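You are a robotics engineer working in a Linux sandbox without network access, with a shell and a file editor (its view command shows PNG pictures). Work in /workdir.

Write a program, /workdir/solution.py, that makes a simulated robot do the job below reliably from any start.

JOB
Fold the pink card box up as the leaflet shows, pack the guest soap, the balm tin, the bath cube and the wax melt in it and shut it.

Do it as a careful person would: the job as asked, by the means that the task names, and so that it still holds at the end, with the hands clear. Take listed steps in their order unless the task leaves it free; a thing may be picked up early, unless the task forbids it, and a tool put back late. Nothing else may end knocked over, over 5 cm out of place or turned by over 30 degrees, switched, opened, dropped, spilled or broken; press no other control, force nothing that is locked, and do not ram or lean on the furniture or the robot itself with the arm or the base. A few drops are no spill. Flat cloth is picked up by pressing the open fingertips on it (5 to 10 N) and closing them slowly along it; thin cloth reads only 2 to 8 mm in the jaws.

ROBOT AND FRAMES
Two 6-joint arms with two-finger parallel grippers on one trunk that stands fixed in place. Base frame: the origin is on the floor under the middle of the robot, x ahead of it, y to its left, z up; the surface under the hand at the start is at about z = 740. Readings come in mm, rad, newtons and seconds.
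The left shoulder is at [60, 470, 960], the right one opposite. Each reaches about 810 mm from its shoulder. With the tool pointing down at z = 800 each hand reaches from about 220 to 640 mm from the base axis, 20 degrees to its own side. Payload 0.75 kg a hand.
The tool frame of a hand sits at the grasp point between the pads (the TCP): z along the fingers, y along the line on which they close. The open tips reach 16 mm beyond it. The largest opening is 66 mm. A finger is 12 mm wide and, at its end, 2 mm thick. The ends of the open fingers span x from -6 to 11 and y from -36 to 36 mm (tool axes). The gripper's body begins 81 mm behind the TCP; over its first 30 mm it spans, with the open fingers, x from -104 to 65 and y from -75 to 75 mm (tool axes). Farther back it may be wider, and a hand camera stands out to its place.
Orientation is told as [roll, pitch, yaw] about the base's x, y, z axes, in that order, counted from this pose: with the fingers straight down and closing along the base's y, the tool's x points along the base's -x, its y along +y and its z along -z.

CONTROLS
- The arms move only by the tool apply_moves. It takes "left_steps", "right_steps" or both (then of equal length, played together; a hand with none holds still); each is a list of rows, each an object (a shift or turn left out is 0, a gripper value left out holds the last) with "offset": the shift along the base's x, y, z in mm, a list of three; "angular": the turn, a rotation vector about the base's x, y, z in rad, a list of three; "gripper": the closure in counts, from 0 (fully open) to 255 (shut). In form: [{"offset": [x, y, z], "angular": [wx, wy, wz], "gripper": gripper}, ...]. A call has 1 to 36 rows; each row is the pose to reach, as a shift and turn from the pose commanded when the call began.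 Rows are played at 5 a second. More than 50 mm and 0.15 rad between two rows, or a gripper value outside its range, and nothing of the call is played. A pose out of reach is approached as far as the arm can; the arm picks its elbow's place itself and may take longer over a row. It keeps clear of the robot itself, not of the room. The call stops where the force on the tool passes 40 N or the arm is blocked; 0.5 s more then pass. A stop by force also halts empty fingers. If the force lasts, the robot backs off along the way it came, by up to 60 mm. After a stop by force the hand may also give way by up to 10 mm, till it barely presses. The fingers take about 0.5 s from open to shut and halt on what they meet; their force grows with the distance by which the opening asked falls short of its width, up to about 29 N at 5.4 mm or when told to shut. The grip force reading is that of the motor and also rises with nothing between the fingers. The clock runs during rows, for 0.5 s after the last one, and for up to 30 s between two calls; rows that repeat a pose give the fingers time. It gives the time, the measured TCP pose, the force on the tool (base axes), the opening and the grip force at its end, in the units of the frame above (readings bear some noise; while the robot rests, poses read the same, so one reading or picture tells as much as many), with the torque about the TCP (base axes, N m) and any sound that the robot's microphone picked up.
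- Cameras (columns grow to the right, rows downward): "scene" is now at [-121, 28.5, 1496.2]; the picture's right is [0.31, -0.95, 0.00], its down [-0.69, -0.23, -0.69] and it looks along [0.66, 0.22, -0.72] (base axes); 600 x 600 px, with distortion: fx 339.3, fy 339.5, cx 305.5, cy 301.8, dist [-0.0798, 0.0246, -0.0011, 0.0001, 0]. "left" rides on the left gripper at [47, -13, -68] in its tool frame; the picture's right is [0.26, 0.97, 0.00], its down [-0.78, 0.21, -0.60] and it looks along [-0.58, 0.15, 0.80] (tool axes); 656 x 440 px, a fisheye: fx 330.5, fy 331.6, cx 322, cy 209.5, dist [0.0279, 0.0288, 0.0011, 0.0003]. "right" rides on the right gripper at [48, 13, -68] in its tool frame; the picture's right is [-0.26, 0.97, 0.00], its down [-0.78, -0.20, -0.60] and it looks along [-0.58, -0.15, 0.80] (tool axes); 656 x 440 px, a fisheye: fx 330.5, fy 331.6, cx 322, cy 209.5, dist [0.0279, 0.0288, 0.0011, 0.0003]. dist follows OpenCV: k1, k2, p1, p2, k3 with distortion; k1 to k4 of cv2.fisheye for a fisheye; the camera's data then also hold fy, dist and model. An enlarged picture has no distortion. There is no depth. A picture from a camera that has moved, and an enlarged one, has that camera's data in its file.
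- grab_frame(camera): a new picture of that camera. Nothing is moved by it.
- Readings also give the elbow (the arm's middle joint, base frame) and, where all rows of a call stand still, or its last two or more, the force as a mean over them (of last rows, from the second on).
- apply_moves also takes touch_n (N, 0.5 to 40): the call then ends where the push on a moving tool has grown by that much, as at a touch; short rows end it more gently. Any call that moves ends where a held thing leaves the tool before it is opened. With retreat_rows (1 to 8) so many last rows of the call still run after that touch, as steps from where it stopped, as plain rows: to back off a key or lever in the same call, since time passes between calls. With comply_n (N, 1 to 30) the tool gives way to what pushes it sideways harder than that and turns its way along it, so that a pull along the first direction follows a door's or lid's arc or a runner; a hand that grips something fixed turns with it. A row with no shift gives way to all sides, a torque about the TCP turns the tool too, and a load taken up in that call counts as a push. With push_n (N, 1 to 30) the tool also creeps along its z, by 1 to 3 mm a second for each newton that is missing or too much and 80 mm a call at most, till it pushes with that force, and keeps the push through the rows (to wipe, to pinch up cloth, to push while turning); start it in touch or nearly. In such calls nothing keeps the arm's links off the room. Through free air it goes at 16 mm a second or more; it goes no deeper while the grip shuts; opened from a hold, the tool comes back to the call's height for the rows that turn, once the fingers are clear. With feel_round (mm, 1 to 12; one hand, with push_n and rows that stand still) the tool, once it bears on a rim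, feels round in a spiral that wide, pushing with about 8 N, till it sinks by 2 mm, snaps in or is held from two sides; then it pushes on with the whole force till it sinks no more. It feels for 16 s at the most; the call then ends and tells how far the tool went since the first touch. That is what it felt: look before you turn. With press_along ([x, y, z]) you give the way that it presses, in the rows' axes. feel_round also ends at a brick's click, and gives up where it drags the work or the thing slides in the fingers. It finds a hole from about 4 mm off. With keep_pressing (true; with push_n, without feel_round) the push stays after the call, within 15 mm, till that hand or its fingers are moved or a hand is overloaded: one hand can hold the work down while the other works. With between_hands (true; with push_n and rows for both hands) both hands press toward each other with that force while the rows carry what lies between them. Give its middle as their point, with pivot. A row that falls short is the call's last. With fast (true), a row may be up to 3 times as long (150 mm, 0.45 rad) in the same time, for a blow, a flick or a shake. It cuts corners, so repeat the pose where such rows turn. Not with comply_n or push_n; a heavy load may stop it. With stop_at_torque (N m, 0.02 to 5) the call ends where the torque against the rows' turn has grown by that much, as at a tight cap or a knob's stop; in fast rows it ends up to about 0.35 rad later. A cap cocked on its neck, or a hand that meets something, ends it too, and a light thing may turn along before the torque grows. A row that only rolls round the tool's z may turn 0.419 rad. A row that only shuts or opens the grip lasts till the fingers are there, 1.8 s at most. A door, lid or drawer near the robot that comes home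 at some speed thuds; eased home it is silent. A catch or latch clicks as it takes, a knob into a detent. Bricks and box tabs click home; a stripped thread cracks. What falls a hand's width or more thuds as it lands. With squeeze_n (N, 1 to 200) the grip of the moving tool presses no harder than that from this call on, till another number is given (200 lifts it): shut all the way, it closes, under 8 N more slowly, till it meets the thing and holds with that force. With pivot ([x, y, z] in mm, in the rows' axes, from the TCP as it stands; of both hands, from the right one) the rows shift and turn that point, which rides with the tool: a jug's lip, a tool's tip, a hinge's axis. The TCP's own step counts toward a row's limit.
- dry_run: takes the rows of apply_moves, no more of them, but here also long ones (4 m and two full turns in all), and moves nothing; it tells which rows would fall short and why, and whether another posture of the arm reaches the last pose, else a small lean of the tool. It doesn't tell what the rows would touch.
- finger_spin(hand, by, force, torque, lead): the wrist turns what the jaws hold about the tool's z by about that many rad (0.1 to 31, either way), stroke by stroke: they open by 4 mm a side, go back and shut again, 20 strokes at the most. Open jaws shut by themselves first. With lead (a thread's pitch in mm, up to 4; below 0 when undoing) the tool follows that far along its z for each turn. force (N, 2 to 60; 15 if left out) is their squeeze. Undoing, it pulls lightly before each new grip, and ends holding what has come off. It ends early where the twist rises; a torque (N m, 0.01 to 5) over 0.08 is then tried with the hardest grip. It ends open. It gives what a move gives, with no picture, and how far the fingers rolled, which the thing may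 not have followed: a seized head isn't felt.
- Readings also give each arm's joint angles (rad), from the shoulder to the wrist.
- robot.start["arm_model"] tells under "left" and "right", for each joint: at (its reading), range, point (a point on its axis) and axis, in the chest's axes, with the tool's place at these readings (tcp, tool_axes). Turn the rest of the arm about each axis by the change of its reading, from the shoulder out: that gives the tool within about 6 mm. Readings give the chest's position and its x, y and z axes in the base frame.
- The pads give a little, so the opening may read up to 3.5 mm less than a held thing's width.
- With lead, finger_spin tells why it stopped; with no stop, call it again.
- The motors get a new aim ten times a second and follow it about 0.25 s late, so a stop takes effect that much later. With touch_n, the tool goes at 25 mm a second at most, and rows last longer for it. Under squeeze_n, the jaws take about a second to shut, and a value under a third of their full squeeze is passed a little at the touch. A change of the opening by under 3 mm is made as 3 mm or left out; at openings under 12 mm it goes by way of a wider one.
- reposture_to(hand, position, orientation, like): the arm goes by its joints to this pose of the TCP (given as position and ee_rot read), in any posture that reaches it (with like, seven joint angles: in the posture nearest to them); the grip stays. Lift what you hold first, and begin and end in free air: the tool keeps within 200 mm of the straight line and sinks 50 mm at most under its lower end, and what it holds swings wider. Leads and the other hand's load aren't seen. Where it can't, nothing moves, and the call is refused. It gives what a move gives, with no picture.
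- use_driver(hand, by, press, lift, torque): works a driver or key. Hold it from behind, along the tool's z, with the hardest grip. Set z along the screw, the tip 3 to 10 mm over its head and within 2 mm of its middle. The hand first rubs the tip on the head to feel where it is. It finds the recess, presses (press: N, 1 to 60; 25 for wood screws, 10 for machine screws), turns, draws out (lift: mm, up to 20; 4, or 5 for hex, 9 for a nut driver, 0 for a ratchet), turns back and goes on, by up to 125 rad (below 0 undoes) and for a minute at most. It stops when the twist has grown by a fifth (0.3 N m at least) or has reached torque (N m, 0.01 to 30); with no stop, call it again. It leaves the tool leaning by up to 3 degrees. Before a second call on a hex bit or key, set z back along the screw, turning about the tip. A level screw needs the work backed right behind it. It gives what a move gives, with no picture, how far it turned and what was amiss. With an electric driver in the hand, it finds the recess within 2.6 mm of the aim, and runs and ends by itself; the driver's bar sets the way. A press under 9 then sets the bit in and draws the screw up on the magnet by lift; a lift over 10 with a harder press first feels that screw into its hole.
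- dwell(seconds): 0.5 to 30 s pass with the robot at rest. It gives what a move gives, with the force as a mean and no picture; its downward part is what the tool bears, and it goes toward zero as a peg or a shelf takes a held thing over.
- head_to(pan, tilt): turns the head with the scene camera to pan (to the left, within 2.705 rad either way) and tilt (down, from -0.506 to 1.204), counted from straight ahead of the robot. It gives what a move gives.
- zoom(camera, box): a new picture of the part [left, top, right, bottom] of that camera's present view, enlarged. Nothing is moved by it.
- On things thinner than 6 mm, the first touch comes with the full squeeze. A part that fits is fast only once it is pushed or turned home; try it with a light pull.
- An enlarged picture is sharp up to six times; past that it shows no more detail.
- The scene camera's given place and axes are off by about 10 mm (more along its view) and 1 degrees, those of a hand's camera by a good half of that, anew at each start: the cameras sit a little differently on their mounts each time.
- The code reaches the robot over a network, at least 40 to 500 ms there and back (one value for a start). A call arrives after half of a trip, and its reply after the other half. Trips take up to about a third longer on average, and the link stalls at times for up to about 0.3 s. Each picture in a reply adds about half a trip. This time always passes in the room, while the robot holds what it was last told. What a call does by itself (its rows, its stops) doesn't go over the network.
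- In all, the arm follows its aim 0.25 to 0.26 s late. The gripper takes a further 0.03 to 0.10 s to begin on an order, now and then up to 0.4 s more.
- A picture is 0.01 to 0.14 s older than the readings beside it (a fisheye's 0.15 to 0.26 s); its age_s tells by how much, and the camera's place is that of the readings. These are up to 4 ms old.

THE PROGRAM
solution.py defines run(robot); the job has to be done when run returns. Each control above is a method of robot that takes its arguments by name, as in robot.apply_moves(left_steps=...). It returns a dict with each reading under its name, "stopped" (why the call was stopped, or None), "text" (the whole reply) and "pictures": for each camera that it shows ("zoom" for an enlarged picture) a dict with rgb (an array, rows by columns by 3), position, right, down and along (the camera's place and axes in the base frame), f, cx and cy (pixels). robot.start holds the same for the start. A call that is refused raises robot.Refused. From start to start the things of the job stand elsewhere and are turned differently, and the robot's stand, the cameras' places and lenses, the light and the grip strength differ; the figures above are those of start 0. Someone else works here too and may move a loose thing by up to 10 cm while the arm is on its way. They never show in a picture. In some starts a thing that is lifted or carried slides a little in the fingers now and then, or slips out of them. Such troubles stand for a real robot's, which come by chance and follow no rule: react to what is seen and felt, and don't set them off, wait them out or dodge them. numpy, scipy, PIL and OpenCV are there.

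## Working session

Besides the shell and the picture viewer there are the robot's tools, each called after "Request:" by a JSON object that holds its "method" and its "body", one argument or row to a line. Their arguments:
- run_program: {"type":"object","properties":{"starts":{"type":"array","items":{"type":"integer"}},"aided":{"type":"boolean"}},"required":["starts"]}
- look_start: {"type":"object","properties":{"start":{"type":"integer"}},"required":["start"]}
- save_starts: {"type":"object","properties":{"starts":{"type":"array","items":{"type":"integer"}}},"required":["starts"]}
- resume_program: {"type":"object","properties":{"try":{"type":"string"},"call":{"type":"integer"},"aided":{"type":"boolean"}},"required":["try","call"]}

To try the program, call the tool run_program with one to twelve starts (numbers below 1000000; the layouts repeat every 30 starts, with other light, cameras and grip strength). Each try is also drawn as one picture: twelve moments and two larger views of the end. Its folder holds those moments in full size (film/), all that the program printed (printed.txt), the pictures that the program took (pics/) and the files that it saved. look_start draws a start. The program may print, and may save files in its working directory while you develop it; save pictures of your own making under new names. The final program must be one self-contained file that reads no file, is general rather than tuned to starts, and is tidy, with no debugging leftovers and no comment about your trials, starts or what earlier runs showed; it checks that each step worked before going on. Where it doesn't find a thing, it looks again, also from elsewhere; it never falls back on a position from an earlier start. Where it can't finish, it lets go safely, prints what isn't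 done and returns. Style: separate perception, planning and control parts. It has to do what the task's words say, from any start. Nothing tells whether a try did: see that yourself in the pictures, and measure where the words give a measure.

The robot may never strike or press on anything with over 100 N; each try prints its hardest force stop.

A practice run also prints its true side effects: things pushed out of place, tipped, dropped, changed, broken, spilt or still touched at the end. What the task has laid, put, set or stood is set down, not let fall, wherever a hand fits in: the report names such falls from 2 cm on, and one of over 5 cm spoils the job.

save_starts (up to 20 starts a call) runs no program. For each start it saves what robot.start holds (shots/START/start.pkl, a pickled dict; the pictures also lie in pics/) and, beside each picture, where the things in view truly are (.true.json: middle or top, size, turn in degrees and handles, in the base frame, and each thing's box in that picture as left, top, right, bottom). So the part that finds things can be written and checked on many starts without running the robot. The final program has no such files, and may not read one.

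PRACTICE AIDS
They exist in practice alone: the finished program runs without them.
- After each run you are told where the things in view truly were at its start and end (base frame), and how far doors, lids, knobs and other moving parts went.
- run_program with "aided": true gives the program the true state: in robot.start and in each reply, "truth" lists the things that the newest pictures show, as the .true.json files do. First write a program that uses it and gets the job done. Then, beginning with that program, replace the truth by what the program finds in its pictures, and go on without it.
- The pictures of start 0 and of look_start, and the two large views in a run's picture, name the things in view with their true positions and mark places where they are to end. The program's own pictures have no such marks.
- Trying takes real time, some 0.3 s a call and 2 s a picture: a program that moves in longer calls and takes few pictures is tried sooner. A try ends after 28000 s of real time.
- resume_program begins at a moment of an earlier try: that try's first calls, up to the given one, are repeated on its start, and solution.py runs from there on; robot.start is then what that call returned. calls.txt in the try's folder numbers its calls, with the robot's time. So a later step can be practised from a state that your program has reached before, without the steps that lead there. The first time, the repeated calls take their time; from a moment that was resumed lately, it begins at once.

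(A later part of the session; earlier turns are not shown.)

```bash
cd /workdir; cat geo.py carton.py core.py
```

```text
from functools import partial
from itertools import product
import cv2
import numpy as np
from scipy.ndimage import gaussian_filter1d,map_coordinates
from scipy.optimize import least_squares
from scipy.spatial import cKDTree
'## Geometry: mm, N and, except for joints and rotation vectors, degrees'
'# A pose of a hand is (position, axes, opening).'
UP=np.array([0.,0.,1.])
DOWNWARD=np.diag([-1.,1.,-1.])
HANDS=('left','right')
OTHER={'left':'right','right':'left'}
OPEN=66.
TIP=16.
TABLE=740.
class Setback(Exception):
    """A step did not go as planned."""
def sin(degrees): return np.sin(np.radians(degrees))
def cos(degrees): return np.cos(np.radians(degrees))
def tan(degrees): return np.tan(np.radians(degrees))
def wrap(degrees): return (degrees+180)%360-180
def unit(vector): return np.asarray(vector,float)/np.linalg.norm(vector)
def cross(a,b): return np.array([a[1]*b[2]-a[2]*b[1],a[2]*b[0]-a[0]*b[2],a[0]*b[1]-a[1]*b[0]])
def turn(vector): return cv2.Rodrigues(np.asarray(vector,float))[0]
def spin(degrees,axis=UP): return turn(np.radians(degrees)*np.asarray(axis))
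def turn_vector(R):
    vector=0.5*np.array([R[2,1]-R[1,2],R[0,2]-R[2,0],R[1,0]-R[0,1]]); sine=np.linalg.norm(vector)
    angle=np.arctan2(sine,0.5*(np.trace(R)-1))
    if angle>3: return cv2.Rodrigues(R)[0].ravel()
    return vector*(angle/sine) if sine>1e-12 else vector
def tool(pointing,closing):
    """Tool axes from the way the fingers point and, roughly, the line on which they close."""
    z=unit(pointing); y=unit(closing-z*np.dot(closing,z))
    return np.array([cross(y,z),y,z]).T
def shifted(pose,by,opening=None): return pose[0]+by,pose[1],pose[2] if opening is None else opening
def opened(pose,opening): return pose[0],pose[1],min(opening,OPEN)
def backed(pose,distance,opening=None): return shifted(pose,-distance*pose[1][:,2],opening)
def between(first,last,share):
    return first[0]+(last[0]-first[0])*share,turn(turn_vector(last[1]@first[1].T)*share)@first[1],first[2]+(last[2]-first[2])*share
def shares(count): return np.arange(1,count+1)/count
def through(keys,step):
    """States on the way from the first key through the others, at most a step apart."""
    keys=np.array(keys,float)
    return [a+(b-a)*t for a,b in zip(keys,keys[1:]) for t in shares(int(np.abs(b-a).max()/step)+1)]
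def sweep(first,last,step=12): return np.linspace(first,last,int(abs(last-first)/step)+2)
def rectangle(length,width): return np.array([(1,1),(-1,1),(-1,-1),(1,-1)])*(length/2,width/2)
def box_points(x,y,z,gap=14):
    grid=np.stack(np.meshgrid(*[sweep(*span,gap) for span in (x,y,z)],indexing='ij'),-1)
    shell=np.ones(grid.shape[:3],bool); shell[1:-1,1:-1,1:-1]=False
    return grid[shell]
_log=None
def log(*a):
    global _log
    if _log is None: _log=open('log.txt','w'); np.set_printoptions(suppress=True,precision=1,linewidth=200)
    print(*a,file=_log,flush=True)
from geo import *
'## The things of the job'
"# The carton's frame lies in the middle of its base: x toward the far side, y toward the front wall."
HALF_CARD=1.4
def mirrored(points): return [(-x,y) for x,y in points[::-1]]
def symmetric(points): return points+mirrored(points)
def panels():
    """Each panel's parent, a point of its crease, the way out from the crease and its outline, all in the flat blank."""
    table={'base':(None,(0,-132.6),(0,1),symmetric([(96.5,-81.5),(96.5,81.5)])),
     'front wall':('base',(0,81.5),(0,1),symmetric([(97.5,81.5),(97.5,132.5)])),
     'wall top':('front wall',(0,132.5),(0,1),symmetric([(94,132.5),(93.7,139.5)])),
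     'inner wall':('wall top',(0,139.5),(0,1),symmetric([(93.7,139.5),(92,188.3),(71,188.3),(69,191.2),(37,191.2),(35,188.3)])),
     'back wall':('base',(0,-81.5),(0,-1),symmetric([(96.5,-132.6),(96.5,-81.5)])),
     'lid':('back wall',(0,-132.6),(0,-1),symmetric([(92,-285.7),(92,-132.6)])),
     'flap':('lid',(0,-285.7),(0,-1),symmetric([(76.5,-327.6),(87,-285.7)]))}
    for end,sign,flip in (('far',1,list),('near',-1,mirrored)):
        side=end+' side'
        table[side]=('base',(96.5*sign,0),(sign,0),flip([(96.5,-78.2),(147.7,-78.2),(147.7,78.2),(96.5,78.2)]))
        table[end+' front ear']=(side,(123*sign,78.2),(0,1),flip([(99.5,78.2),(146,78.2),(146,118.5),(136.5,138),(99.5,138)]))
        table[end+' back ear']=(side,(123*sign,-78.2),(0,-1),flip([(99.5,-136),(136,-136),(146,-116),(146,-78.2),(99.5,-78.2)]))
        table[end+' wing']=('lid',(92*sign,-224),(sign,0),flip([(92,-278),(135.5,-262),(135.5,-186),(123,-163),(112,-149),(102,-141.5),(92,-139)]))
    return table
PANELS=panels()
FRONT=('front wall','wall top','inner wall')
LOCKED={'front wall':90,'wall top':80,'inner wall':100}
CORNERS=('near side','far side','near front ear','far front ear')
BACK=('back wall','lid','flap')
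TRAY=(300,130)
TRAY_FLOOR=746.
TREATS={'guest soap':(60,40,22),'balm tin':(42,42,19),'bath cube':(38,38,24),'wax melt':(50,36,18)}
def on_panel(name,out,along=0):
    """A place on a panel, measured from its crease."""
    _,point,way,_=PANELS[name]
    return [point[0]+out*way[0]-along*way[1],point[1]+out*way[1]+along*way[0],0]
def top_of(name):
    length,width,_=TREATS[name]
    if name=='balm tin': return np.array([(cos(a),sin(a)) for a in range(0,360,20)])*width/2
    return rectangle(length,width)
class Carton:
    """Where the carton lies and how far each crease is bent.

    The base's own angle lifts the front about the lid's crease."""
    def __init__(s,place,yaw,angles=None):
        s.place=np.array(place[:2],float); s.yaw=yaw; s.angles=angles or dict.fromkeys(PANELS,0.)
        s.frames={None:(spin(yaw),np.array([*s.place,TABLE+HALF_CARD]))}
        s.axes,s.centre=s.frame('base')
    def moved(s,place,yaw): return Carton(place,yaw,s.angles)
    def bent(s,angles): return Carton(s.place,s.yaw,{**s.angles,**angles})
    def bent_to(s,names,angles): return s.bent(dict(zip(names,angles)))
    def tilted(s,angle): return s.bent({'base':angle})
    def angles_of(s,names): return tuple(s.angles[name] for name in names)
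    def toward(s,other,share): return s.moved(s.place+share*(other.place-s.place),s.yaw+share*wrap(other.yaw-s.yaw))
    def is_near(s,other,distance,angle): return np.linalg.norm(s.place-other.place)<distance and abs(wrap(s.yaw-other.yaw))<angle
    def frame(s,name):
        """The turn and shift that take a panel from the flat blank to where it is."""
        if name not in s.frames:
            parent,point,out,_=PANELS[name]; R,shift=s.frame(parent)
            point=np.array([*point,0.]); fold=spin(s.angles[name],(out[1],-out[0],0))
            s.frames[name]=R@fold,shift+R@(point-fold@point)
        return s.frames[name]
    def at(s,name,points):
        R,shift=s.frame(name)
        return np.asarray(points,float)@R.T+shift
    def local(s,name,points):
        R,shift=s.frame(name)
        return (points-shift)@R
    def normal(s,name):
        """Out of the panel's inner face."""
        return s.frame(name)[0][:,2]
    def faces(s,eye):
        """The corners of each panel's face that is turned to the eye."""
        return [s.at(name,[(x,y,side) for x,y in outline]) for name,(*_,outline) in PANELS.items() for side in [np.sign(s.local(name,eye)[2])*HALF_CARD]]
    def distance(s,points):
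        """From each point to the nearest panel, taken as a rectangle."""
        nearest=np.inf
        for name,(*_,outline) in PANELS.items():
            local=s.local(name,points); local[...,:2]-=np.clip(local[...,:2],np.min(outline,0),np.max(outline,0))
            nearest=np.minimum(nearest,(local*local).sum(-1))
        return np.sqrt(nearest)-HALF_CARD
    def surface(s,names=tuple(PANELS)[1:]):
        """Points all over these panels."""
        points=[]
        for name in names:
            outline=np.float32(PANELS[name][3]); grid=product(*[sweep(a,b,10) for a,b in zip(outline.min(0),outline.max(0))])
            points.append(s.at(name,[(x,y,0) for x,y in grid if cv2.pointPolygonTest(outline,(float(x),float(y)),True)>-0.1]))
        return np.vstack(points)
    def raised_parts(s):
        points=s.surface()
        return points[points[:,2]>TABLE+9]
from geo import *
'## Control: the arms, their errors and their softness'
JOINTS=[0,1,3,4,5,6]
CHEST=np.array([0,0,960.])
WORK_MIDDLE=np.array([400.,0,800])
'# For each joint: how far friction makes it trail (rad), its sag under load (rad per N m) and its stiffness (N m per rad).'
TRAIL=np.array([4,10.6,7.6,1.2,1.4,4.8])*1e-3
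SAG=np.array([0,2.6,2.7,15,11,0])*1e-3
STIFFNESS=np.array([250,265,227,60,120,20.])
class Chain:
    """The kinematics of an arm as its joints read."""
    def __init__(s,model):
        s.at=np.array(model['at'])[JOINTS]; s.limits=np.array(model['range'])[JOINTS]
        s.points=np.array(model['point'])[JOINTS]+CHEST; s.axes=np.array([unit(axis) for axis in np.array(model['axis'])[JOINTS]])
        s.tcp=np.array(model['tcp'])+CHEST; U,_,V=np.linalg.svd(np.array(model['tool_axes']).T); s.tool_axes=U@V
        tcp,_,points,axes=s.forward(np.zeros(6)); s.sign=np.sign(axes.sum(1)); s.shoulder=points[1]
        upper=points[2]-points[1]; s.upper=np.linalg.norm(upper); s.crook=np.arctan2(upper[0],upper[2])
        s.fore=np.linalg.norm(points[4]-points[2]); s.hand=np.linalg.norm(tcp-points[4])
    def forward(s,q):
        """The tool's position and axes, and each joint's point and axis."""
        R=np.eye(3); shift=np.zeros(3); points=np.empty((6,3)); axes=np.empty((6,3))
        for i in range(6):
            points[i]=R@s.points[i]+shift; axes[i]=R@s.axes[i]
            R=R@turn(s.axes[i]*(q[i]-s.at[i])); shift=points[i]-R@s.points[i]
        return R@s.tcp+shift,R@s.tool_axes,points,axes
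    def inverse(s,position,R):
        """Joint angles with the elbow up and the wrist bent down."""
        wrist=position-s.hand*R[:,2]-s.shoulder
        bend=np.arccos(np.clip((wrist@wrist-s.upper**2-s.fore**2)/(2*s.upper*s.fore),-1,1))
        rise=np.arctan2(np.hypot(*wrist[:2]),wrist[2])-np.arctan2(s.fore*np.sin(bend),s.upper+s.fore*np.cos(bend))
        waist=np.arctan2(wrist[1],wrist[0]); M=turn([0,-rise-bend,0])@turn([0,0,-waist])@R
        return s.sign*[waist,rise-s.crook,bend+s.crook,np.arctan2(M[1,2],M[0,2]),np.arccos(np.clip(M[2,2],-1,1)),np.arctan2(M[2,1],-M[2,0])]
    def room(s,q):
        """How far the joints are from a limit, a straight wrist or a stretched elbow."""
        return min(q[4]-0.15,q[2]-s.crook-0.15,*(s.limits[:,1]-q),*(q-s.limits[:,0]))
    def levers(s,q):
        """Each joint's torque for each newton at the fingertips."""
        position,R,points,axes=s.forward(q)
        return np.cross(axes,position+TIP*R[:,2]-points)*1e-3
    def weight(s,q):
        """Each joint's torque from the weight of the links."""
        _,R,points,axes=s.forward(q); upper,fore=points[2]-points[1],points[4]-points[2]
        links=[(1,0.8,points[1]+0.69*upper),(2,0.32,points[2]+0.35*fore),(3,0.41,points[2]+0.84*fore),(5,0.715,points[4]+R@[-10,0,96])]
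        return np.array([-9.81e-3*sum(mass*cross(axes[i],middle-points[i])[2] for last,mass,middle in links if last>=i) for i in range(6)])
class Arm:
    """One arm, aimed at true poses.

    Its errors are those of the six joints, of the camera's mount and of its base, with turns in hundredths of a rad."""
    def __init__(s,name,start):
        s.name=name; s.chain=Chain(start['arm_model'][name]); s.errors=np.zeros(18); s.update(start)
        s.aim=s.q; s.heading=np.zeros(6); s.lessons=0; s.opening=OPEN; s.sent=(s.read[0]+8*UP,DOWNWARD)
    def update(s,reply):
        roll,pitch,yaw=reply[s.name+'_ee_rot']
        s.read=np.array(reply[s.name+'_position']),turn([0,0,yaw])@turn([0,pitch,0])@turn([roll,0,0])@DOWNWARD
        s.width=reply[s.name+'_width']; rounded=np.array(reply[s.name+'_joint angles'])[JOINTS]; q=s.chain.inverse(*s.read)
        s.q=q if np.abs(q-rounded).max()<0.01 else rounded
    def true_pose(s,q,errors=None):
        errors=s.errors if errors is None else errors
        position,R=s.chain.forward(q+errors[:6]/100)[:2]; base=turn(errors[12:15]/100)
        return base@(position-WORK_MIDDLE)+WORK_MIDDLE+errors[15:],base@R
    def goal(s): return (*s.true_pose(s.aim),s.opening)
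    def lag(s): return np.linalg.norm(s.true_pose(s.q)[0]-s.goal()[0])
    def joints_for(s,pose):
        base=turn(s.errors[12:15]/100).T
        return s.chain.inverse(base@(pose[0]-s.errors[15:]-WORK_MIDDLE)+WORK_MIDDLE,base@pose[1])-s.errors[:6]/100
    def room_at(s,pose): return s.chain.room(s.joints_for(pose))
    def camera(s,picture,q,errors=None):
        """The true axes and position of the camera that took this picture."""
        errors=s.errors if errors is None else errors
        read_position,read_R=s.chain.forward(q)[:2]; position,R=s.true_pose(q,errors)
        axes=read_R.T@np.array([picture[key] for key in ('right','down','along')]).T
        return R@turn(errors[6:9]/100)@axes,position+R@(read_R.T@(picture['position']-read_position)+errors[9:12])
    def command_for(s,q,force):
        """The pose to command so that the joints come to q and the fingertips push with this force."""
        s.heading=np.clip(s.heading+(q-s.aim)/0.002,-1,1); s.aim=q
        return s.chain.forward(q+TRAIL*s.heading-SAG*s.chain.weight(q)+s.chain.levers(q)@force/STIFFNESS)[:2]
    def force_to_close_in(s):
        """The added force at the fingertips that would take up the present lag."""
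        levers=s.chain.levers(s.aim)
        return np.linalg.solve(levers.T@(levers/STIFFNESS[:,None]),levers.T@(s.aim-s.q))
    def learn(s):
        """In free air, what is left of the lag is a bias of the commands."""
        wanted,reached=s.chain.forward(s.aim),s.chain.forward(s.q); s.lessons+=1; gain=max(1/s.lessons,0.15)
        s.sent=s.sent[0]+gain*(reached[0]-wanted[0]),turn(gain*turn_vector(reached[1]@wanted[1].T))@s.sent[1]
    def start_over(s,where_read):
        s.aim=s.q; s.lessons=0; s.sent=s.read if where_read else s.command_for(s.q,np.zeros(3))
def rows_between(first,last,shift,angle):
    turned=np.linalg.norm(turn_vector(last[1]@first[1].T))
    return max(1,int(np.ceil(max(np.linalg.norm(last[0]-first[0])/shift,turned/angle))))
class Motion:
    """Moves both arms; a move that is stopped or out of reach raises a Setback."""
    def __init__(s,robot):
        s.robot=robot; s.arms={hand:Arm(hand,robot.start) for hand in HANDS}; s.heard=''
    def joints(s,hand,pose):
        q=s.arms[hand].joints_for(pose)
        if s.arms[hand].chain.room(q)<-0.04: raise Setback(f'the {hand} hand cannot reach')
        return q
    def go(s,**goals):
        """Through free air, straight in the joints."""
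        ways={hand:s.joints(hand,goal)-s.arms[hand].aim for hand,goal in goals.items()}
        rows=int(max(np.abs(way/[.08,.08,.1,.14,.14,.14]).max() for way in ways.values()))+2
        s.play({hand:[(s.arms[hand].aim+way*t,goals[hand][2],np.zeros(3)) for t in [*shares(rows),1]] for hand,way in ways.items()})
        for hand in goals: s.arms[hand].learn()
    def move(s,step=30,wait=0,force=None,**options):
        """Along straight lines through each hand's poses, with one force for a hand or one for each pose."""
        paths={hand:options.pop(hand) for hand in HANDS if hand in options}
        tracks={hand:[] for hand in paths}; last={hand:s.arms[hand].goal() for hand in paths}
        for i in range(max(map(len,paths.values()))):
            poses={hand:path[min(i,len(path)-1)] for hand,path in paths.items()}
            rows=max(rows_between(last[hand],poses[hand],step,0.12) for hand in paths)
            for hand in paths:
                loads=np.reshape((force or {}).get(hand,np.zeros(3)),(-1,3)); before,load=loads[np.clip([i-1,i],0,len(loads)-1)]
                for t in shares(rows):
                    pose=between(last[hand],poses[hand],t); tracks[hand].append((s.joints(hand,pose),pose[2],before+(load-before)*t))
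            last=poses
        s.play({hand:track+track[-1:]*wait for hand,track in tracks.items()},**options)
    def persist(s,**move):
        """A move that is taken up again, straight toward its end, if it is stopped."""
        for _ in range(4):
            try: return s.move(**move)
            except Setback:
                move={**move,**{hand:move[hand][-1:] for hand in HANDS if hand in move}}
                move['force']={hand:np.reshape(loads,(-1,3))[-1] for hand,loads in move.get('force',{}).items()}
        s.move(**move)
    def insist(s,hand,pose,load,most):
        """Pushes toward the pose, as much harder as the arm lags."""
        for _ in range(2):
            load=load+0.7*s.arms[hand].force_to_close_in(); load=load*min(1,most/np.linalg.norm(load))
            s.move(**{hand:[pose]},force={hand:load})
    def play(s,tracks,**options):
        """Sends tracks of joint angles, opening and force as rows."""
        rows={hand:[] for hand in tracks}; last={hand:(*s.arms[hand].sent,s.arms[hand].opening) for hand in tracks}
        for states in zip(*tracks.values()):
            poses={hand:(*s.arms[hand].command_for(q,force),opening) for hand,(q,opening,force) in zip(tracks,states)}
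            count=max(rows_between(last[hand],poses[hand],49,0.148) for hand in tracks)
            for hand in tracks: rows[hand]+=[between(last[hand],poses[hand],t) for t in shares(count)]
            last=poses
        while any(rows.values()):
            steps={}
            for hand in tracks:
                arm=s.arms[hand]; batch,rows[hand]=rows[hand][:36],rows[hand][36:]
                steps[hand+'_steps']=[{'offset':(position-arm.sent[0]).tolist(),'angular':turn_vector(R@arm.sent[1].T).tolist(),'gripper':int(round(255*(1-opening/OPEN)))} for position,R,opening in batch]
                arm.sent,arm.opening=batch[-1][:2],batch[-1][2]
            reply=s.robot.apply_moves(**steps,**options); s.heard+=''.join(line for line in reply['text'].split('\n') if line.startswith('heard'))
            for arm in s.arms.values(): arm.update(reply)
            short='out of reach' in reply['text']
            if short or reply['stopped']:
                for hand in tracks if short else HANDS: s.arms[hand].start_over(where_read=not short)
                raise Setback(reply['stopped'] or 'a pose was out of reach')
```

```bash
cd /workdir; cat plan.py
```

```text
from carton import *
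'## Planning: the shape of the hand, and poses on the carton'
PAD_MIDDLE=2.
'# The edge and the top of the plate that the arms stand on.'
PLATE_X,PLATE_Z=176.,843.
BODY=np.vstack([box_points(*spans) for spans in (((-22,20),(-77,77),(-102,-77)),((-43,12),(-22,22),(-150,-90)),((-120,-62),(-25,25),(-145,-98)),((38,65),(-15,15),(-97,-60)),((-43,25),(-36,36),(-215,-145)))])
def finger_shape(heights,count):
    """Points on the pad and the back of a finger, which tapers over its last 66 mm."""
    taper=np.minimum(heights/66,1)
    return np.array([(x,y,TIP-height) for height,t in zip(heights,taper) for x in np.linspace(-5-25*t,7+20*t,count) for y in (6.5*t,2+25*t)])
FINGER=finger_shape(np.linspace(0,89,12),3)
FINE_FINGER=finger_shape(np.linspace(0,59.4,41),9)
def finger_points(pose,finger,shape=FINE_FINGER): return (shape+[0,pose[2]/2,0])*[1,finger,1]@pose[1].T+pose[0]
def hand_points(pose,without_tips=0):
    shape=FINGER[FINGER[:,2]<=TIP-without_tips]
    return np.vstack([finger_points(pose,1,shape),finger_points(pose,-1,shape),BODY@pose[1].T+pose[0]])
def off_plate(points): return np.maximum(points[...,0]-PLATE_X,points[...,2]-PLATE_Z)
def leaning(lean,azimuth,yaw):
    """Tool axes with the wrist leaning toward the azimuth."""
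    return spin(lean,(-sin(azimuth),cos(azimuth),0))@spin(yaw)@DOWNWARD
PARKED={'left':(np.array([320,430,950.]),leaning(10,90,0)),'right':(np.array([330,-450,930.]),leaning(15,-90,0))}
def fingertip_at(point,R,opening=0,finger=0): return point-R@[PAD_MIDDLE,finger*opening/2,TIP],R,opening
def touching(point,R):
    """The shut fingertips rest on a level surface at this point."""
    lowest=min(R[2]@[x-PAD_MIDDLE,y,0] for x in (-6,10) for y in (-2,2))
    return fingertip_at(point-lowest*UP,R)
def carried(pose,old,new):
    """The pose that goes along with a carton that is moved."""
    R=new.axes@old.axes.T
    return new.centre+R@(pose[0]-old.centre),R@pose[1],pose[2]
def gap(carton,name,points,beyond=0):
    """How far the points stay off the panel's outer face."""
    local=carton.local(name,points); outline=np.array(PANELS[name][3])
    over=((local[:,:2]>=outline.min(0)-beyond)&(local[:,:2]<=outline.max(0)+beyond)).all(1)
    return -HALF_CARD-local[over,2].max() if over.any() else np.inf
def pushing(carton,name,place,R,opening=0,finger=0,off=0):
    """A finger (both, if 0) bears on the panel's outer face."""
    pose=fingertip_at(carton.at(name,place),R,opening,finger)
    points=np.vstack([finger_points(pose,each) for each in ([finger] if finger else [-1,1])])
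    return shifted(pose,(gap(carton,name,points)-off)*carton.normal(name))
def pinching(carton,name,place,pointing,flip):
    """The jaws lie on both faces of a panel and point as nearly as they can in the given way."""
    normal=carton.normal(name)
    return fingertip_at(carton.at(name,place),tool(pointing-normal*(pointing@normal),flip*normal))
def from_front(carton,slope,lean,flip):
    """Tool axes that point back and down, closing in the plane of the lid's swing."""
    return tool(carton.axes@[tan(lean),-cos(slope),-sin(slope)],flip*carton.axes@[0,-sin(slope),cos(slope)])
def viewing(target,yaw,dip,bank):
    """The hand's camera looks at the target."""
    R=spin(yaw)@turn(np.radians([bank,dip,0]))@DOWNWARD
    return target-R@([47,0,-68]+235*unit([-0.45,0,0.89])),R,OPEN
def gripping(foot,height,yaw,lean,flip,opening):
    """On a treat that stands on this point, with the wrist leaning toward the yaw and the jaws closing across it."""
    along=spin(yaw)[:,0]
    return fingertip_at(foot+(0.3*height+7*sin(lean))*UP,tool(-tan(lean)*along-UP,flip*cross(along,UP)),opening)
'## Planning: the strokes that bend the creases'
'# Card springs back, so each crease is bent well past the angle at which it is to rest.'
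class Fork:
    """The jaws slide over the lifted edge of a panel, take it by its faces and turn it."""
    WIDTHS={'far side':51.2,'near side':51.2,'flap':41.9,'inner wall':48.8}
    DEPTH=32
    def __init__(s,name,along,start,lean,flip):
        s.name,s.along,s.start,s.lean,s.flip=name,along,start,lean,flip
    def bent(s,carton,angle):
        if s.name=='inner wall': return carton.bent_to(FRONT,angle*np.array([0.3,0.35,0.35]))
        return carton.bent({s.name:angle})
    def axes(s,carton):
        """Out from the crease, along it and across the card."""
        x,y=PANELS[s.name][2]
        return np.array([[x,y,0],[-y,x,0],UP])@carton.frame(s.name)[0].T
    def edge(s,carton): return carton.at(s.name,on_panel(s.name,s.WIDTHS[s.name],s.along))
    def pose(s,carton,opening=0,across=0):
        out,along,normal=s.axes(carton); R=tool(-cos(s.lean)*out-sin(s.lean)*along,s.flip*normal)
        return fingertip_at(s.edge(carton)-s.DEPTH*out+across*normal+UP,R,opening)
    def arc(s,carton,first,last,step=12): return [s.pose(s.bent(carton,angle)) for angle in sweep(first,last,step)]
    def approach(s,carton):
        """With open jaws, till the lower finger lies under the edge."""
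        bent=s.bent(carton.tilted(0),s.start); slope=s.axes(bent)[0]
        pose=shifted(s.pose(bent,OPEN,OPEN/2-2),s.edge(carton)-s.edge(bent)-UP)
        lowest=min(finger_points(pose,finger)[:,2].min() for finger in (1,-1))
        pose=shifted(pose,max(0,TABLE+1.5-lowest)/slope[2]*slope); out=(s.DEPTH*cos(s.start)+10)*unit(slope*[1,1,0])
        return [shifted(pose,out+40*UP),shifted(pose,out),pose]
'# Keys: the three creases of the front, and loads back and down.'
FRONT_CREASING=[(16,18,18,0,0),(16,18,18,11,4),(12,70,14,11,4),(0,98,14,12,12),(0,98,14,12,12),(55,40,4,0,0),(28,48,4,0,0)]
def scoop_stroke(carton,slant):
    """A pad lifts the flap's edge, by friction while it lies flat and from below once it stands off the table.

    The first pose lies beside the edge."""
    edge=[*on_panel('flap',41.9,-30)[:2],-HALF_CARD]; inward=carton.axes[:,1]
    height=carton.at('flap',edge)[2]-TABLE; back,lid,flap=carton.angles_of(BACK) if height>=7 else (0,0,0)
    tilts,depth,push,down=((5,5),0,12,4*UP) if height<7 else ((slant,30),min(12,height-1),8,0*UP)
    def pose(rise):
        lifted=carton.bent_to(BACK,(back+(12-back)*np.tanh(rise/16),lid+rise,flap)); tilt=np.interp(rise,[0,16],tilts)
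        R=tool(sin(tilt)*inward-cos(tilt)*UP,inward)
        return fingertip_at(lifted.at('flap',edge)+depth*R[:,2],R,OPEN,-1)
    rises=(60-lid)*np.linspace(0,1,11)**1.4; beside=shifted(pose(0),-(9+depth*tilts[0]/30)*inward)
    loads=np.outer(np.interp(rises,[0,20],[push,12]),inward)
    return [beside,*map(pose,rises)],[-down,loads[0]-down,*loads[1:]]
def side_stroke(carton,name,lean,swing,roll):
    """The shut fingertips press a raised side over onto the base."""
    R=leaning(lean,carton.yaw+swing,carton.yaw+roll); angles=sweep(min(carton.angles[name],95),159)
    def pose(angle,off=0): return pushing(carton.bent({name:angle}),name,[PANELS[name][2][0]*np.interp(angle,[50,100],[144,136.5]),25,0],R,off=off)
    loads=[np.interp(angle,[angles[0],100,135,150],[0,8,10,21])*carton.bent({name:angle}).normal(name) for angle in angles]
    return [pose(angles[0],10)]+[pose(angle) for angle in angles],loads
def ear_stroke(carton,name,last,out,pointing,flip):
    """The jaws take an ear from above and swing it round.

    A front ear is got over the slot by leaning its side out, a back ear over the lid's corner by a pull upward.
    Keys: ear, side, rise of the hand and load upward."""
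    side=PANELS[name][0]; place=[PANELS[side][2][0]*131.5,PANELS[name][2][1]*(78.2+out),0]
    first,upright=carton.angles[name],min(carton.angles[side],89); leant=min(upright-4,80)
    keys=[(first,upright,0,0)]
    if 'front' in name: keys+=[(max(first,55),leant,2,0),(110,leant,2,0)]
    elif first<20: keys+=[(first+5,upright,4,7),(25,upright,4,7),(50,upright,2,0)]
    keys+=[(last,upright,2,0),(last,upright,2,0),(last-50,upright,2,0)]; states=keys[:1]+through(keys,13)
    path=[shifted(pinching(carton.bent_to((name,side),state),name,place,pointing,flip),state[2]*UP) for state in states]
    return path,[state[3]*UP for state in states]
def roll_stroke(carton,lean,flip):
    """The fingers stand the front wall up, curl the rest over the ears and close on the double wall.

    Before the curl the inner finger eases off, so that ears that it has dragged inward spring back.
    A front that is curled already is stood up by the outer finger from the start.
    Keys: the three creases, tilt of the hand, slack of the outer finger, loads back and down, and the inner finger's place."""
    now=carton.angles_of(FRONT)
    keys=np.array([(*now,42,60,0,0,26),(58,70,8,44,25,6,3,26),(72,76,9,48,0,9,4,28),(88,74,9,46,0,12,2,31),(89,56,6,52,0,12,0,38),(89,85,14,24,0,8,8,38),(89,92,25,8,1,4,10,40),(89,95,45,-4,1,1,10,41),(89,95,60,-8,1,0,9,41),(90,75,105,-8,-6,-3,3,40)])
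    keys[1:-1,:3]=np.maximum(keys[1:-1,:3],np.minimum(now,(90,95,60)))
    if now[2]>35: keys[1:-1,4]=0
    def pose(state,off=0):
        bent=carton.bent_to(FRONT,state); tilt,slack=state[3:5]; R=from_front(carton,90-tilt,lean,-flip); closing=-flip*R[:,1]
        wide=pushing(bent,'inner wall',on_panel('inner wall',state[7]),R,OPEN,-flip,off)
        spare=gap(bent,'front wall',finger_points(wide,flip),np.interp(tilt,[-8,5],[4,150]))-slack
        too_low=(TABLE+9-finger_points(wide,flip)[:,2].min())/max(0.3,closing[2])
        spare=np.clip(max(spare/max(0.3,closing@bent.normal('front wall')),too_low),0,OPEN)
        return shifted(wide,closing*spare/2,OPEN-spare)
    states=[a+(b-a)*t for a,b in zip(keys,keys[1:]) for t in shares(2)]
    return [pose(keys[0],10)]+[pose(state) for state in states],[carton.axes@[0,-state[5],-state[6]] for state in states]
def rocking(carton,grip):
    """A grip on the double wall, with the wrist leaning out and then in."""
    along,ahead=carton.axes.T[:2]; closing,pointing=grip[1].T[1:]
    upright=tool(pointing-ahead*(pointing@ahead),np.sign(closing@ahead)*ahead)
    return [fingertip_at(grip[0]+grip[1]@[PAD_MIDDLE,0,TIP],spin(tilt,along)@upright) for tilt in (-6,6)]
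def pull_stroke(carton,with_flap,slack,lean,flip):
    """The jaws take the flap and crease the lid and the back wall by a pull; then they may fold the flap.

    Keys: back wall, lid, flap, and loads ahead and up."""
    back,lid,flap=carton.angles_of(BACK); fork=Fork('flap',0,0,lean,flip)
    keys=[(back,max(lid,45-back-flap),flap,0,0),(18,52,slack,2,6),(45,40,slack,1,8),(72,24,slack,1,9)]
    keys+=[(30,68,slack,1,-4),(22,16,105,0,0),(36,30,58,0,0)] if with_flap else [(32,28,slack,0,0)]
    start=carton.bent_to(BACK,keys[0]); states=through(keys,12)
    ready=shifted(fork.pose(start,OPEN,OPEN/2-5),fork.edge(carton)-fork.edge(start))
    return [ready]+[fork.pose(carton.bent_to(BACK,state)) for state in [keys[0]]+states],[carton.axes@[0,*state[3:]] for state in states]
def wing_stroke(carton,name,whole,lean,flip):
    """The jaws take a wing by its end and turn it; then they may lay the lid on the table and press the wing over.

    Keys: the lid's rise (%), wing, roll and lean of the hand, opening, and loads inward and down."""
    sign=PANELS[name][2][0]; place=[sign*122,-244.6,0]; back,lid,now=carton.angles_of([*BACK[:2],name])
    lift=max(0,54-back-lid) if back+lid>30 else 0; lid+=lift
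    def pose(state):
        rise,angle,roll,slant,opening=state[:5]
        bent=carton.bent({'back wall':back*max(0,0.013*rise-0.3),'lid':lid*rise/100,name:angle}); axes=bent.bent({name:roll}).frame(name)[0]
        R=tool(axes@[-sign*sin(slant),cos(slant),0],flip*axes[:,2])
        return pushing(bent,name,place,R,opening,-flip) if opening else fingertip_at(bent.at(name,place),R)
    keys=[(100,now,now,lean,0,0,0),(100,95,95,lean,0,0,0)]
    if whole: keys+=[(0,105,105,100,0,0,4),(0,120,120,103,0,1,6),(0,125,112,103,12,4,10),(0,135,102,100,24,4,13),(0,148,95,97,30,3,15),(0,162,92,95,30,3,20),(0,162,92,95,30,3,20),(0,125,90,95,30,0,0),(0,92,90,95,34,0,0)]
    else: keys+=[(100,115,115,lean,0,0,0),(100,62,62,lean,0,0,0)]
    states=through(keys,14); lifted=carton.bent({'lid':lid})
    ready=shifted(pose(keys[0]),carton.at(name,place)-lifted.at(name,place)+min(13,2*lift)*lifted.normal(name),44)
    return [ready]+[pose(state) for state in [keys[0]]+states],[carton.axes@[-sign*state[5],0,-state[6]] for state in states]
def swing_stroke(carton,lean,roll):
    """The shut fingertips push low on the lid till it hangs over the box.

    Keys: back wall, lid, slope of the hand, and loads ahead and up."""
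    keys=[(*carton.angles_of(BACK[:2]),20,0,0),(45,38,22,4,1),(77,42,26,5,-1),(89,47,30,6,-3),(89,63,35,4,-5)]
    def pose(state,off=0):
        level,down=cos(state[2]),sin(state[2])
        R=tool(carton.axes@[sin(lean)*level,cos(lean)*level,-down],carton.axes@[0,down,level])@spin(roll)
        return pushing(carton.bent_to(BACK[:2],state),'lid',on_panel('lid',72,-45*np.radians(lean)),R,off=off)
    states=through(keys,8)
    return [pose(keys[0],6)]+[pose(state) for state in states],[carton.axes@[0,*state[3:]] for state in states]
def tuck_stroke(carton,lean,flip):
    """One finger folds the flap in and then meets the front wall, while the other presses the lid down flush.

    Keys: back wall, lid, flap, and loads back and down."""
    keys=[(*carton.angles_of(BACK),0,3),(88,65,70,3,3),(88,66,88,7,3),(88,68,106,10,3),(88,74,106,10,4),(88,80,104,10,5)]
    def folding(state):
        bent=carton.bent_to(BACK,state)
        poses=[pushing(bent,'flap',on_panel('flap',27),from_front(carton,slope,lean,flip),38,-flip) for slope in range(90,40,-2)]
        return min(poses,key=lambda pose:abs(gap(bent,'lid',finger_points(pose,flip),20)))
    def pressing(angle,slope): return pushing(carton.bent_to(BACK,(88,angle)),'lid',on_panel('lid',120),from_front(carton,slope,lean,flip),38,flip)
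    path=[folding(state) for state in keys]+[pressing(81,75),pressing(84,90),pressing(92,92)]
    return path,[carton.axes@[0,-back,-down] for *_,back,down in keys+[(0,5),(0,5),(0,8)]]
'## Planning: the choice of stations, postures and routes'
FLIPS=(1,-1)
ROLLS=(0,90,180,270)
LIFTS=(0,30,60,100,150)
SLOTS={'guest soap':(-40,-33),'balm tin':(40,-30),'bath cube':(40,27),'wax melt':(-40,27)}
def front_station(room):
    """Where the left hand reaches the sides and the front, between the robot, the tray and the leaflet."""
    yaw=35 if room.edge>275 else 30; ahead,left,_=Carton((0,0),yaw).surface().max(0)
    return Carton((min(max(room.edge+100,375),room.leaflet-ahead-4),min(-40,room.tray_right-left-9)),yaw)
def back_station(room):
    """Where the right hand reaches the back wall, the wings and the flap."""
    return Carton((410,min(0,room.tray_right-150)),-22)
class Planner:
    """Chooses among the ways to hold the hand the one that keeps best clear."""
    def __init__(s,arms): s.arms=arms; s.obstacles=np.zeros((0,3))
    def margin(s,hand,poses,tree,floor):
        arm=s.arms[hand]; postures=[arm.joints_for(pose) for pose in poses]
        if np.abs(np.diff(postures,axis=0)).max()>2: return -100
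        worst=min(30,150*min(map(arm.chain.room,postures)))
        for pose in poses:
            if worst<=floor: break
            points=hand_points(pose,without_tips=20); nearest=tree.query(points,distance_upper_bound=40)[0].min()
            worst=min(worst,2*off_plate(points).min(),2.5*(points[-len(BODY):,2].min()-TABLE-3),1.5*(nearest-4))
        return worst
    def best(s,hand,options,poses_for,cost,avoid=()):
        """The option whose poses keep farthest from joint limits and obstacles, less its cost."""
        tree=cKDTree(np.vstack([s.obstacles,hand_points(s.arms[OTHER[hand]].goal()),*avoid])); top,chosen=-np.inf,None
        for price,option in sorted((cost(*option),option) for option in options):
            floor=max(top+price,-3)
            if floor>=30: break
            margin=s.margin(hand,poses_for(*option),tree,floor)
            if margin>floor: top,chosen=margin-price,option
        if chosen is None: raise Setback(f'the {hand} hand has no room')
        log('  plan',hand,chosen,'margin %.0f'%(top+cost(*chosen)))
        return chosen
    def route(s,hand,end,carton,other_pose):
        """How far to rise before a free move and to come down after it, so that the hand keeps clear."""
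        arm=s.arms[hand]; start=arm.goal(); tree=cKDTree(np.vstack([s.obstacles,hand_points(other_pose)])); top,chosen=-np.inf,None
        for lifts in sorted(product(LIFTS,LIFTS),key=sum):
            first,last=(arm.joints_for(shifted(pose,lift*UP)) for pose,lift in zip((start,end),lifts))
            if any(lift and arm.chain.room(q)<0.05 for lift,q in zip(lifts,(first,last))): continue
            postures=np.linspace(first,last,int(np.abs(last-first).max()/0.15)+8)
            points=np.stack([hand_points((*arm.true_pose(q),max(start[2],end[2])))[::2] for q in postures])
            nearest=np.min([carton.distance(points),tree.query(points,distance_upper_bound=40)[0],points[...,2]-TABLE,off_plate(points)+15],0)
            from_ends=np.minimum(*(np.linalg.norm(points-points[i],axis=2) for i in (0,-1)))
            score=(nearest-np.minimum(22,8+0.25*from_ends)).min()
            if score>top: top,chosen=score,lifts
            if top>0: break
        if top<-4: log('  !! route',hand,chosen,round(top))
        return chosen
    def tour(s,hand,blank):
        """Poses from which the hand's camera sees the blank, in postures that differ as much as they can."""
        arm=s.arms[hand]; tree=cKDTree(s.obstacles); middle=15 if hand=='left' else -135; poses=[]
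        for yaw,dip,bank,x,y in product(range(-180,180,30),(-10,10,30),(-30,0,30),(-60,40),(-60,60)):
            pose=viewing(blank.at('base',[x,middle+y,0]),yaw,dip,bank); points=hand_points(pose)
            if arm.room_at(pose)>0.2 and points[:,0].min()>PLATE_X-20 and points[:,2].min()>TABLE+70 and tree.query(points,distance_upper_bound=70)[0].min()>60: poses.append(pose)
        postures=np.array([arm.joints_for(pose) for pose in poses]); chosen=[postures[:,5].argmax()]
        for _ in range(9): chosen.append(np.linalg.norm(postures[:,None]-postures[chosen],axis=2).min(1).argmax())
        return [poses[i] for i in sorted(chosen[:6],key=lambda i:postures[i,5])+chosen[6:]]
    def overlook(s,place,carton):
        """A pose from which the left hand's camera sees the table round this place."""
        def pose(yaw,dip): return viewing(place+40*UP,yaw,dip,0)
        return pose(*s.best('left',product(range(-90,91,30),(10,25)),lambda *option:[pose(*option)]*2,lambda yaw,dip:-0.1*dip,[carton.surface()]))
    def press(s,hand,spots,avoid=(),headroom=70,then=lambda pose:[]):
        """A pose for the shut fingertips on one of the spots, the first ones preferred."""
        outward=90 if hand=='left' else -90
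        def pose(i,lean,swing,roll): return touching(spots[i]+HALF_CARD*UP,leaning(lean,outward+swing,outward+swing+roll))
        options=[option for option in product(range(len(spots)),(0,20,30,38,46),(-60,-30,0,30,60),ROLLS) if option[1] or not option[2]]
        return pose(*s.best(hand,options,lambda *option:[pose(*option),shifted(pose(*option),headroom*UP),*then(pose(*option))],lambda i,lean,*_:2*i+0.09*lean,avoid))
    def fork(s,hand,carton,name,alongs,starts,last,later=()):
        """A grip on the lifted edge that can turn the panel to its last angle and follow it into the later states."""
        def poses(*option):
            fork=Fork(name,*option)
            return fork.approach(carton)+fork.arc(carton.tilted(0),fork.start,last,25)+[fork.pose(state) for state in later]
        return Fork(name,*s.best(hand,product(alongs,starts,range(-35,36,7),FLIPS),poses,lambda along,start,lean,flip:0.14*abs(lean)+0.35*start))
    def stroke(s,hand,make,options,cost,entry=lambda pose:[]):
        """The best of the strokes that make gives for these options."""
        def poses(*option):
            path=make(*option)[0]
            return entry(path[0])+path[::2]
        return make(*s.best(hand,options,poses,cost))
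    def scoop(s,carton):
        return s.stroke('right',partial(scoop_stroke,carton),product((30,20,12,5)),lambda slant:-0.4*slant)
    def side(s,carton,name):
        return s.stroke('left',partial(side_stroke,carton,name),product((10,20),(90,60,30),range(0,360,30)),lambda lean,swing,roll:0.17*lean-0.05*swing)
    def ear(s,hand,carton,name,last):
        away=unit((carton.at(name,on_panel(name,0))-s.arms[hand].chain.shoulder)*[1,1,0])
        def make(out,lean,swing,flip): return ear_stroke(carton,name,last,out,tan(lean)*spin(swing)@away-UP,flip)
        options=product((45,34,25),(0,10,20,30),range(-160,161,40),FLIPS)
        return s.stroke(hand,make,options,lambda out,lean,swing,flip:0.26*lean+0.02*abs(swing)-0.5*(out-45),lambda pose:[backed(pose,45,30),opened(pose,30)])
    def roll(s,carton):
        return s.stroke('left',partial(roll_stroke,carton),product((-20,-10,0,10,20),FLIPS),lambda lean,flip:0.35*abs(lean),lambda pose:[shifted(pose,70*UP)])
    def wall_grip(s,carton,goal):
        """A pinch on the locked front wall that can take the box to the goal."""
        def pose(lean,flip): return pinching(carton,'front wall',[0,103.5,3.5],carton.axes@[tan(lean),0,-1],flip)
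        return pose(*s.best('left',product((0,-15,15),FLIPS),lambda *option:[pose(*option),carried(pose(*option),carton,goal)],lambda lean,flip:0.17*abs(lean)))
    def pull(s,carton,with_flap):
        options=product((0,10,20,30),(-30,-15,0,15,30),FLIPS)
        return s.stroke('right',partial(pull_stroke,carton,with_flap),options,lambda slack,lean,flip:0.17*abs(lean)+0.2*abs(slack-carton.angles['flap']))
    def wing(s,carton,name,whole):
        leans=(18,25,35) if sum(carton.angles_of(BACK[:2]))>30 else (60,80,100)
        return s.stroke('right',partial(wing_stroke,carton,name,whole),product(leans,FLIPS),lambda lean,flip:-0.1*lean,lambda pose:[backed(pose,45)])
    def swing(s,carton):
        def cost(lean,roll): return 0.17*abs(lean)-3*min(12,carton.distance(hand_points(swing_stroke(carton,lean,roll)[0][0],30)).min())
        return s.stroke('right',partial(swing_stroke,carton),product((-45,-30,-15),(240,270,300)),cost)
    def tuck(s,carton):
        """A pose that holds the front wall down, and the lean and flip with which the same hand then tucks the flap in."""
        def holding(*way): return touching(carton.at('base',[0,78,53]),from_front(carton,42,*way))
        hanging=carton.bent_to(BACK,(88,55,50))
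        way=s.best('left',product((-15,0,15),FLIPS),lambda *way:[holding(*way)]+tuck_stroke(hanging,*way)[0][::2],lambda lean,flip:0.17*abs(lean))
        return holding(*way),way
    def transfer(s,carton,name,treats):
        """The poses at which a treat is picked up and put down in its slot."""
        *sides,height=TREATS[name]; foot,yaw=treats[name]; slot=carton.at('base',[*SLOTS[name],HALF_CARD])
        others=[place+box_points(*[(-side/2,side/2) for side in TREATS[other][:2]],(0,TREATS[other][2]),6)@spin(angle).T for other,(place,angle) in treats.items() if other!=name]
        tree=cKDTree(np.vstack([carton.surface(),*others]))
        def poses(turned,facing,lean,flip):
            width=sides[0 if turned%180==90 else 1]
            return gripping(foot,height,yaw+turned,lean,flip,min(OPEN,width+22)),gripping(slot,height,carton.yaw+facing,lean,flip,width+10)
        def cost(turned,facing,lean,flip):
            pick,put=poses(turned,facing,lean,flip); tips=np.vstack([finger_points(pose,finger) for pose in (pick,put) for finger in FLIPS])
            return 0.4*lean+put[2]/2-4*min(6,tree.query(tips)[0].min())
        turns=[turned for turned in range(0,360,30 if name=='balm tin' else 90) if turned%180!=90 or sides[0]<52]
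        options=product(turns,(90,180),(0,10,20),FLIPS)
        return poses(*s.best('left',options,lambda *option:[shifted(pose,rise*UP) for pose in poses(*option) for rise in (0,70)],cost,[tree.data]))
```

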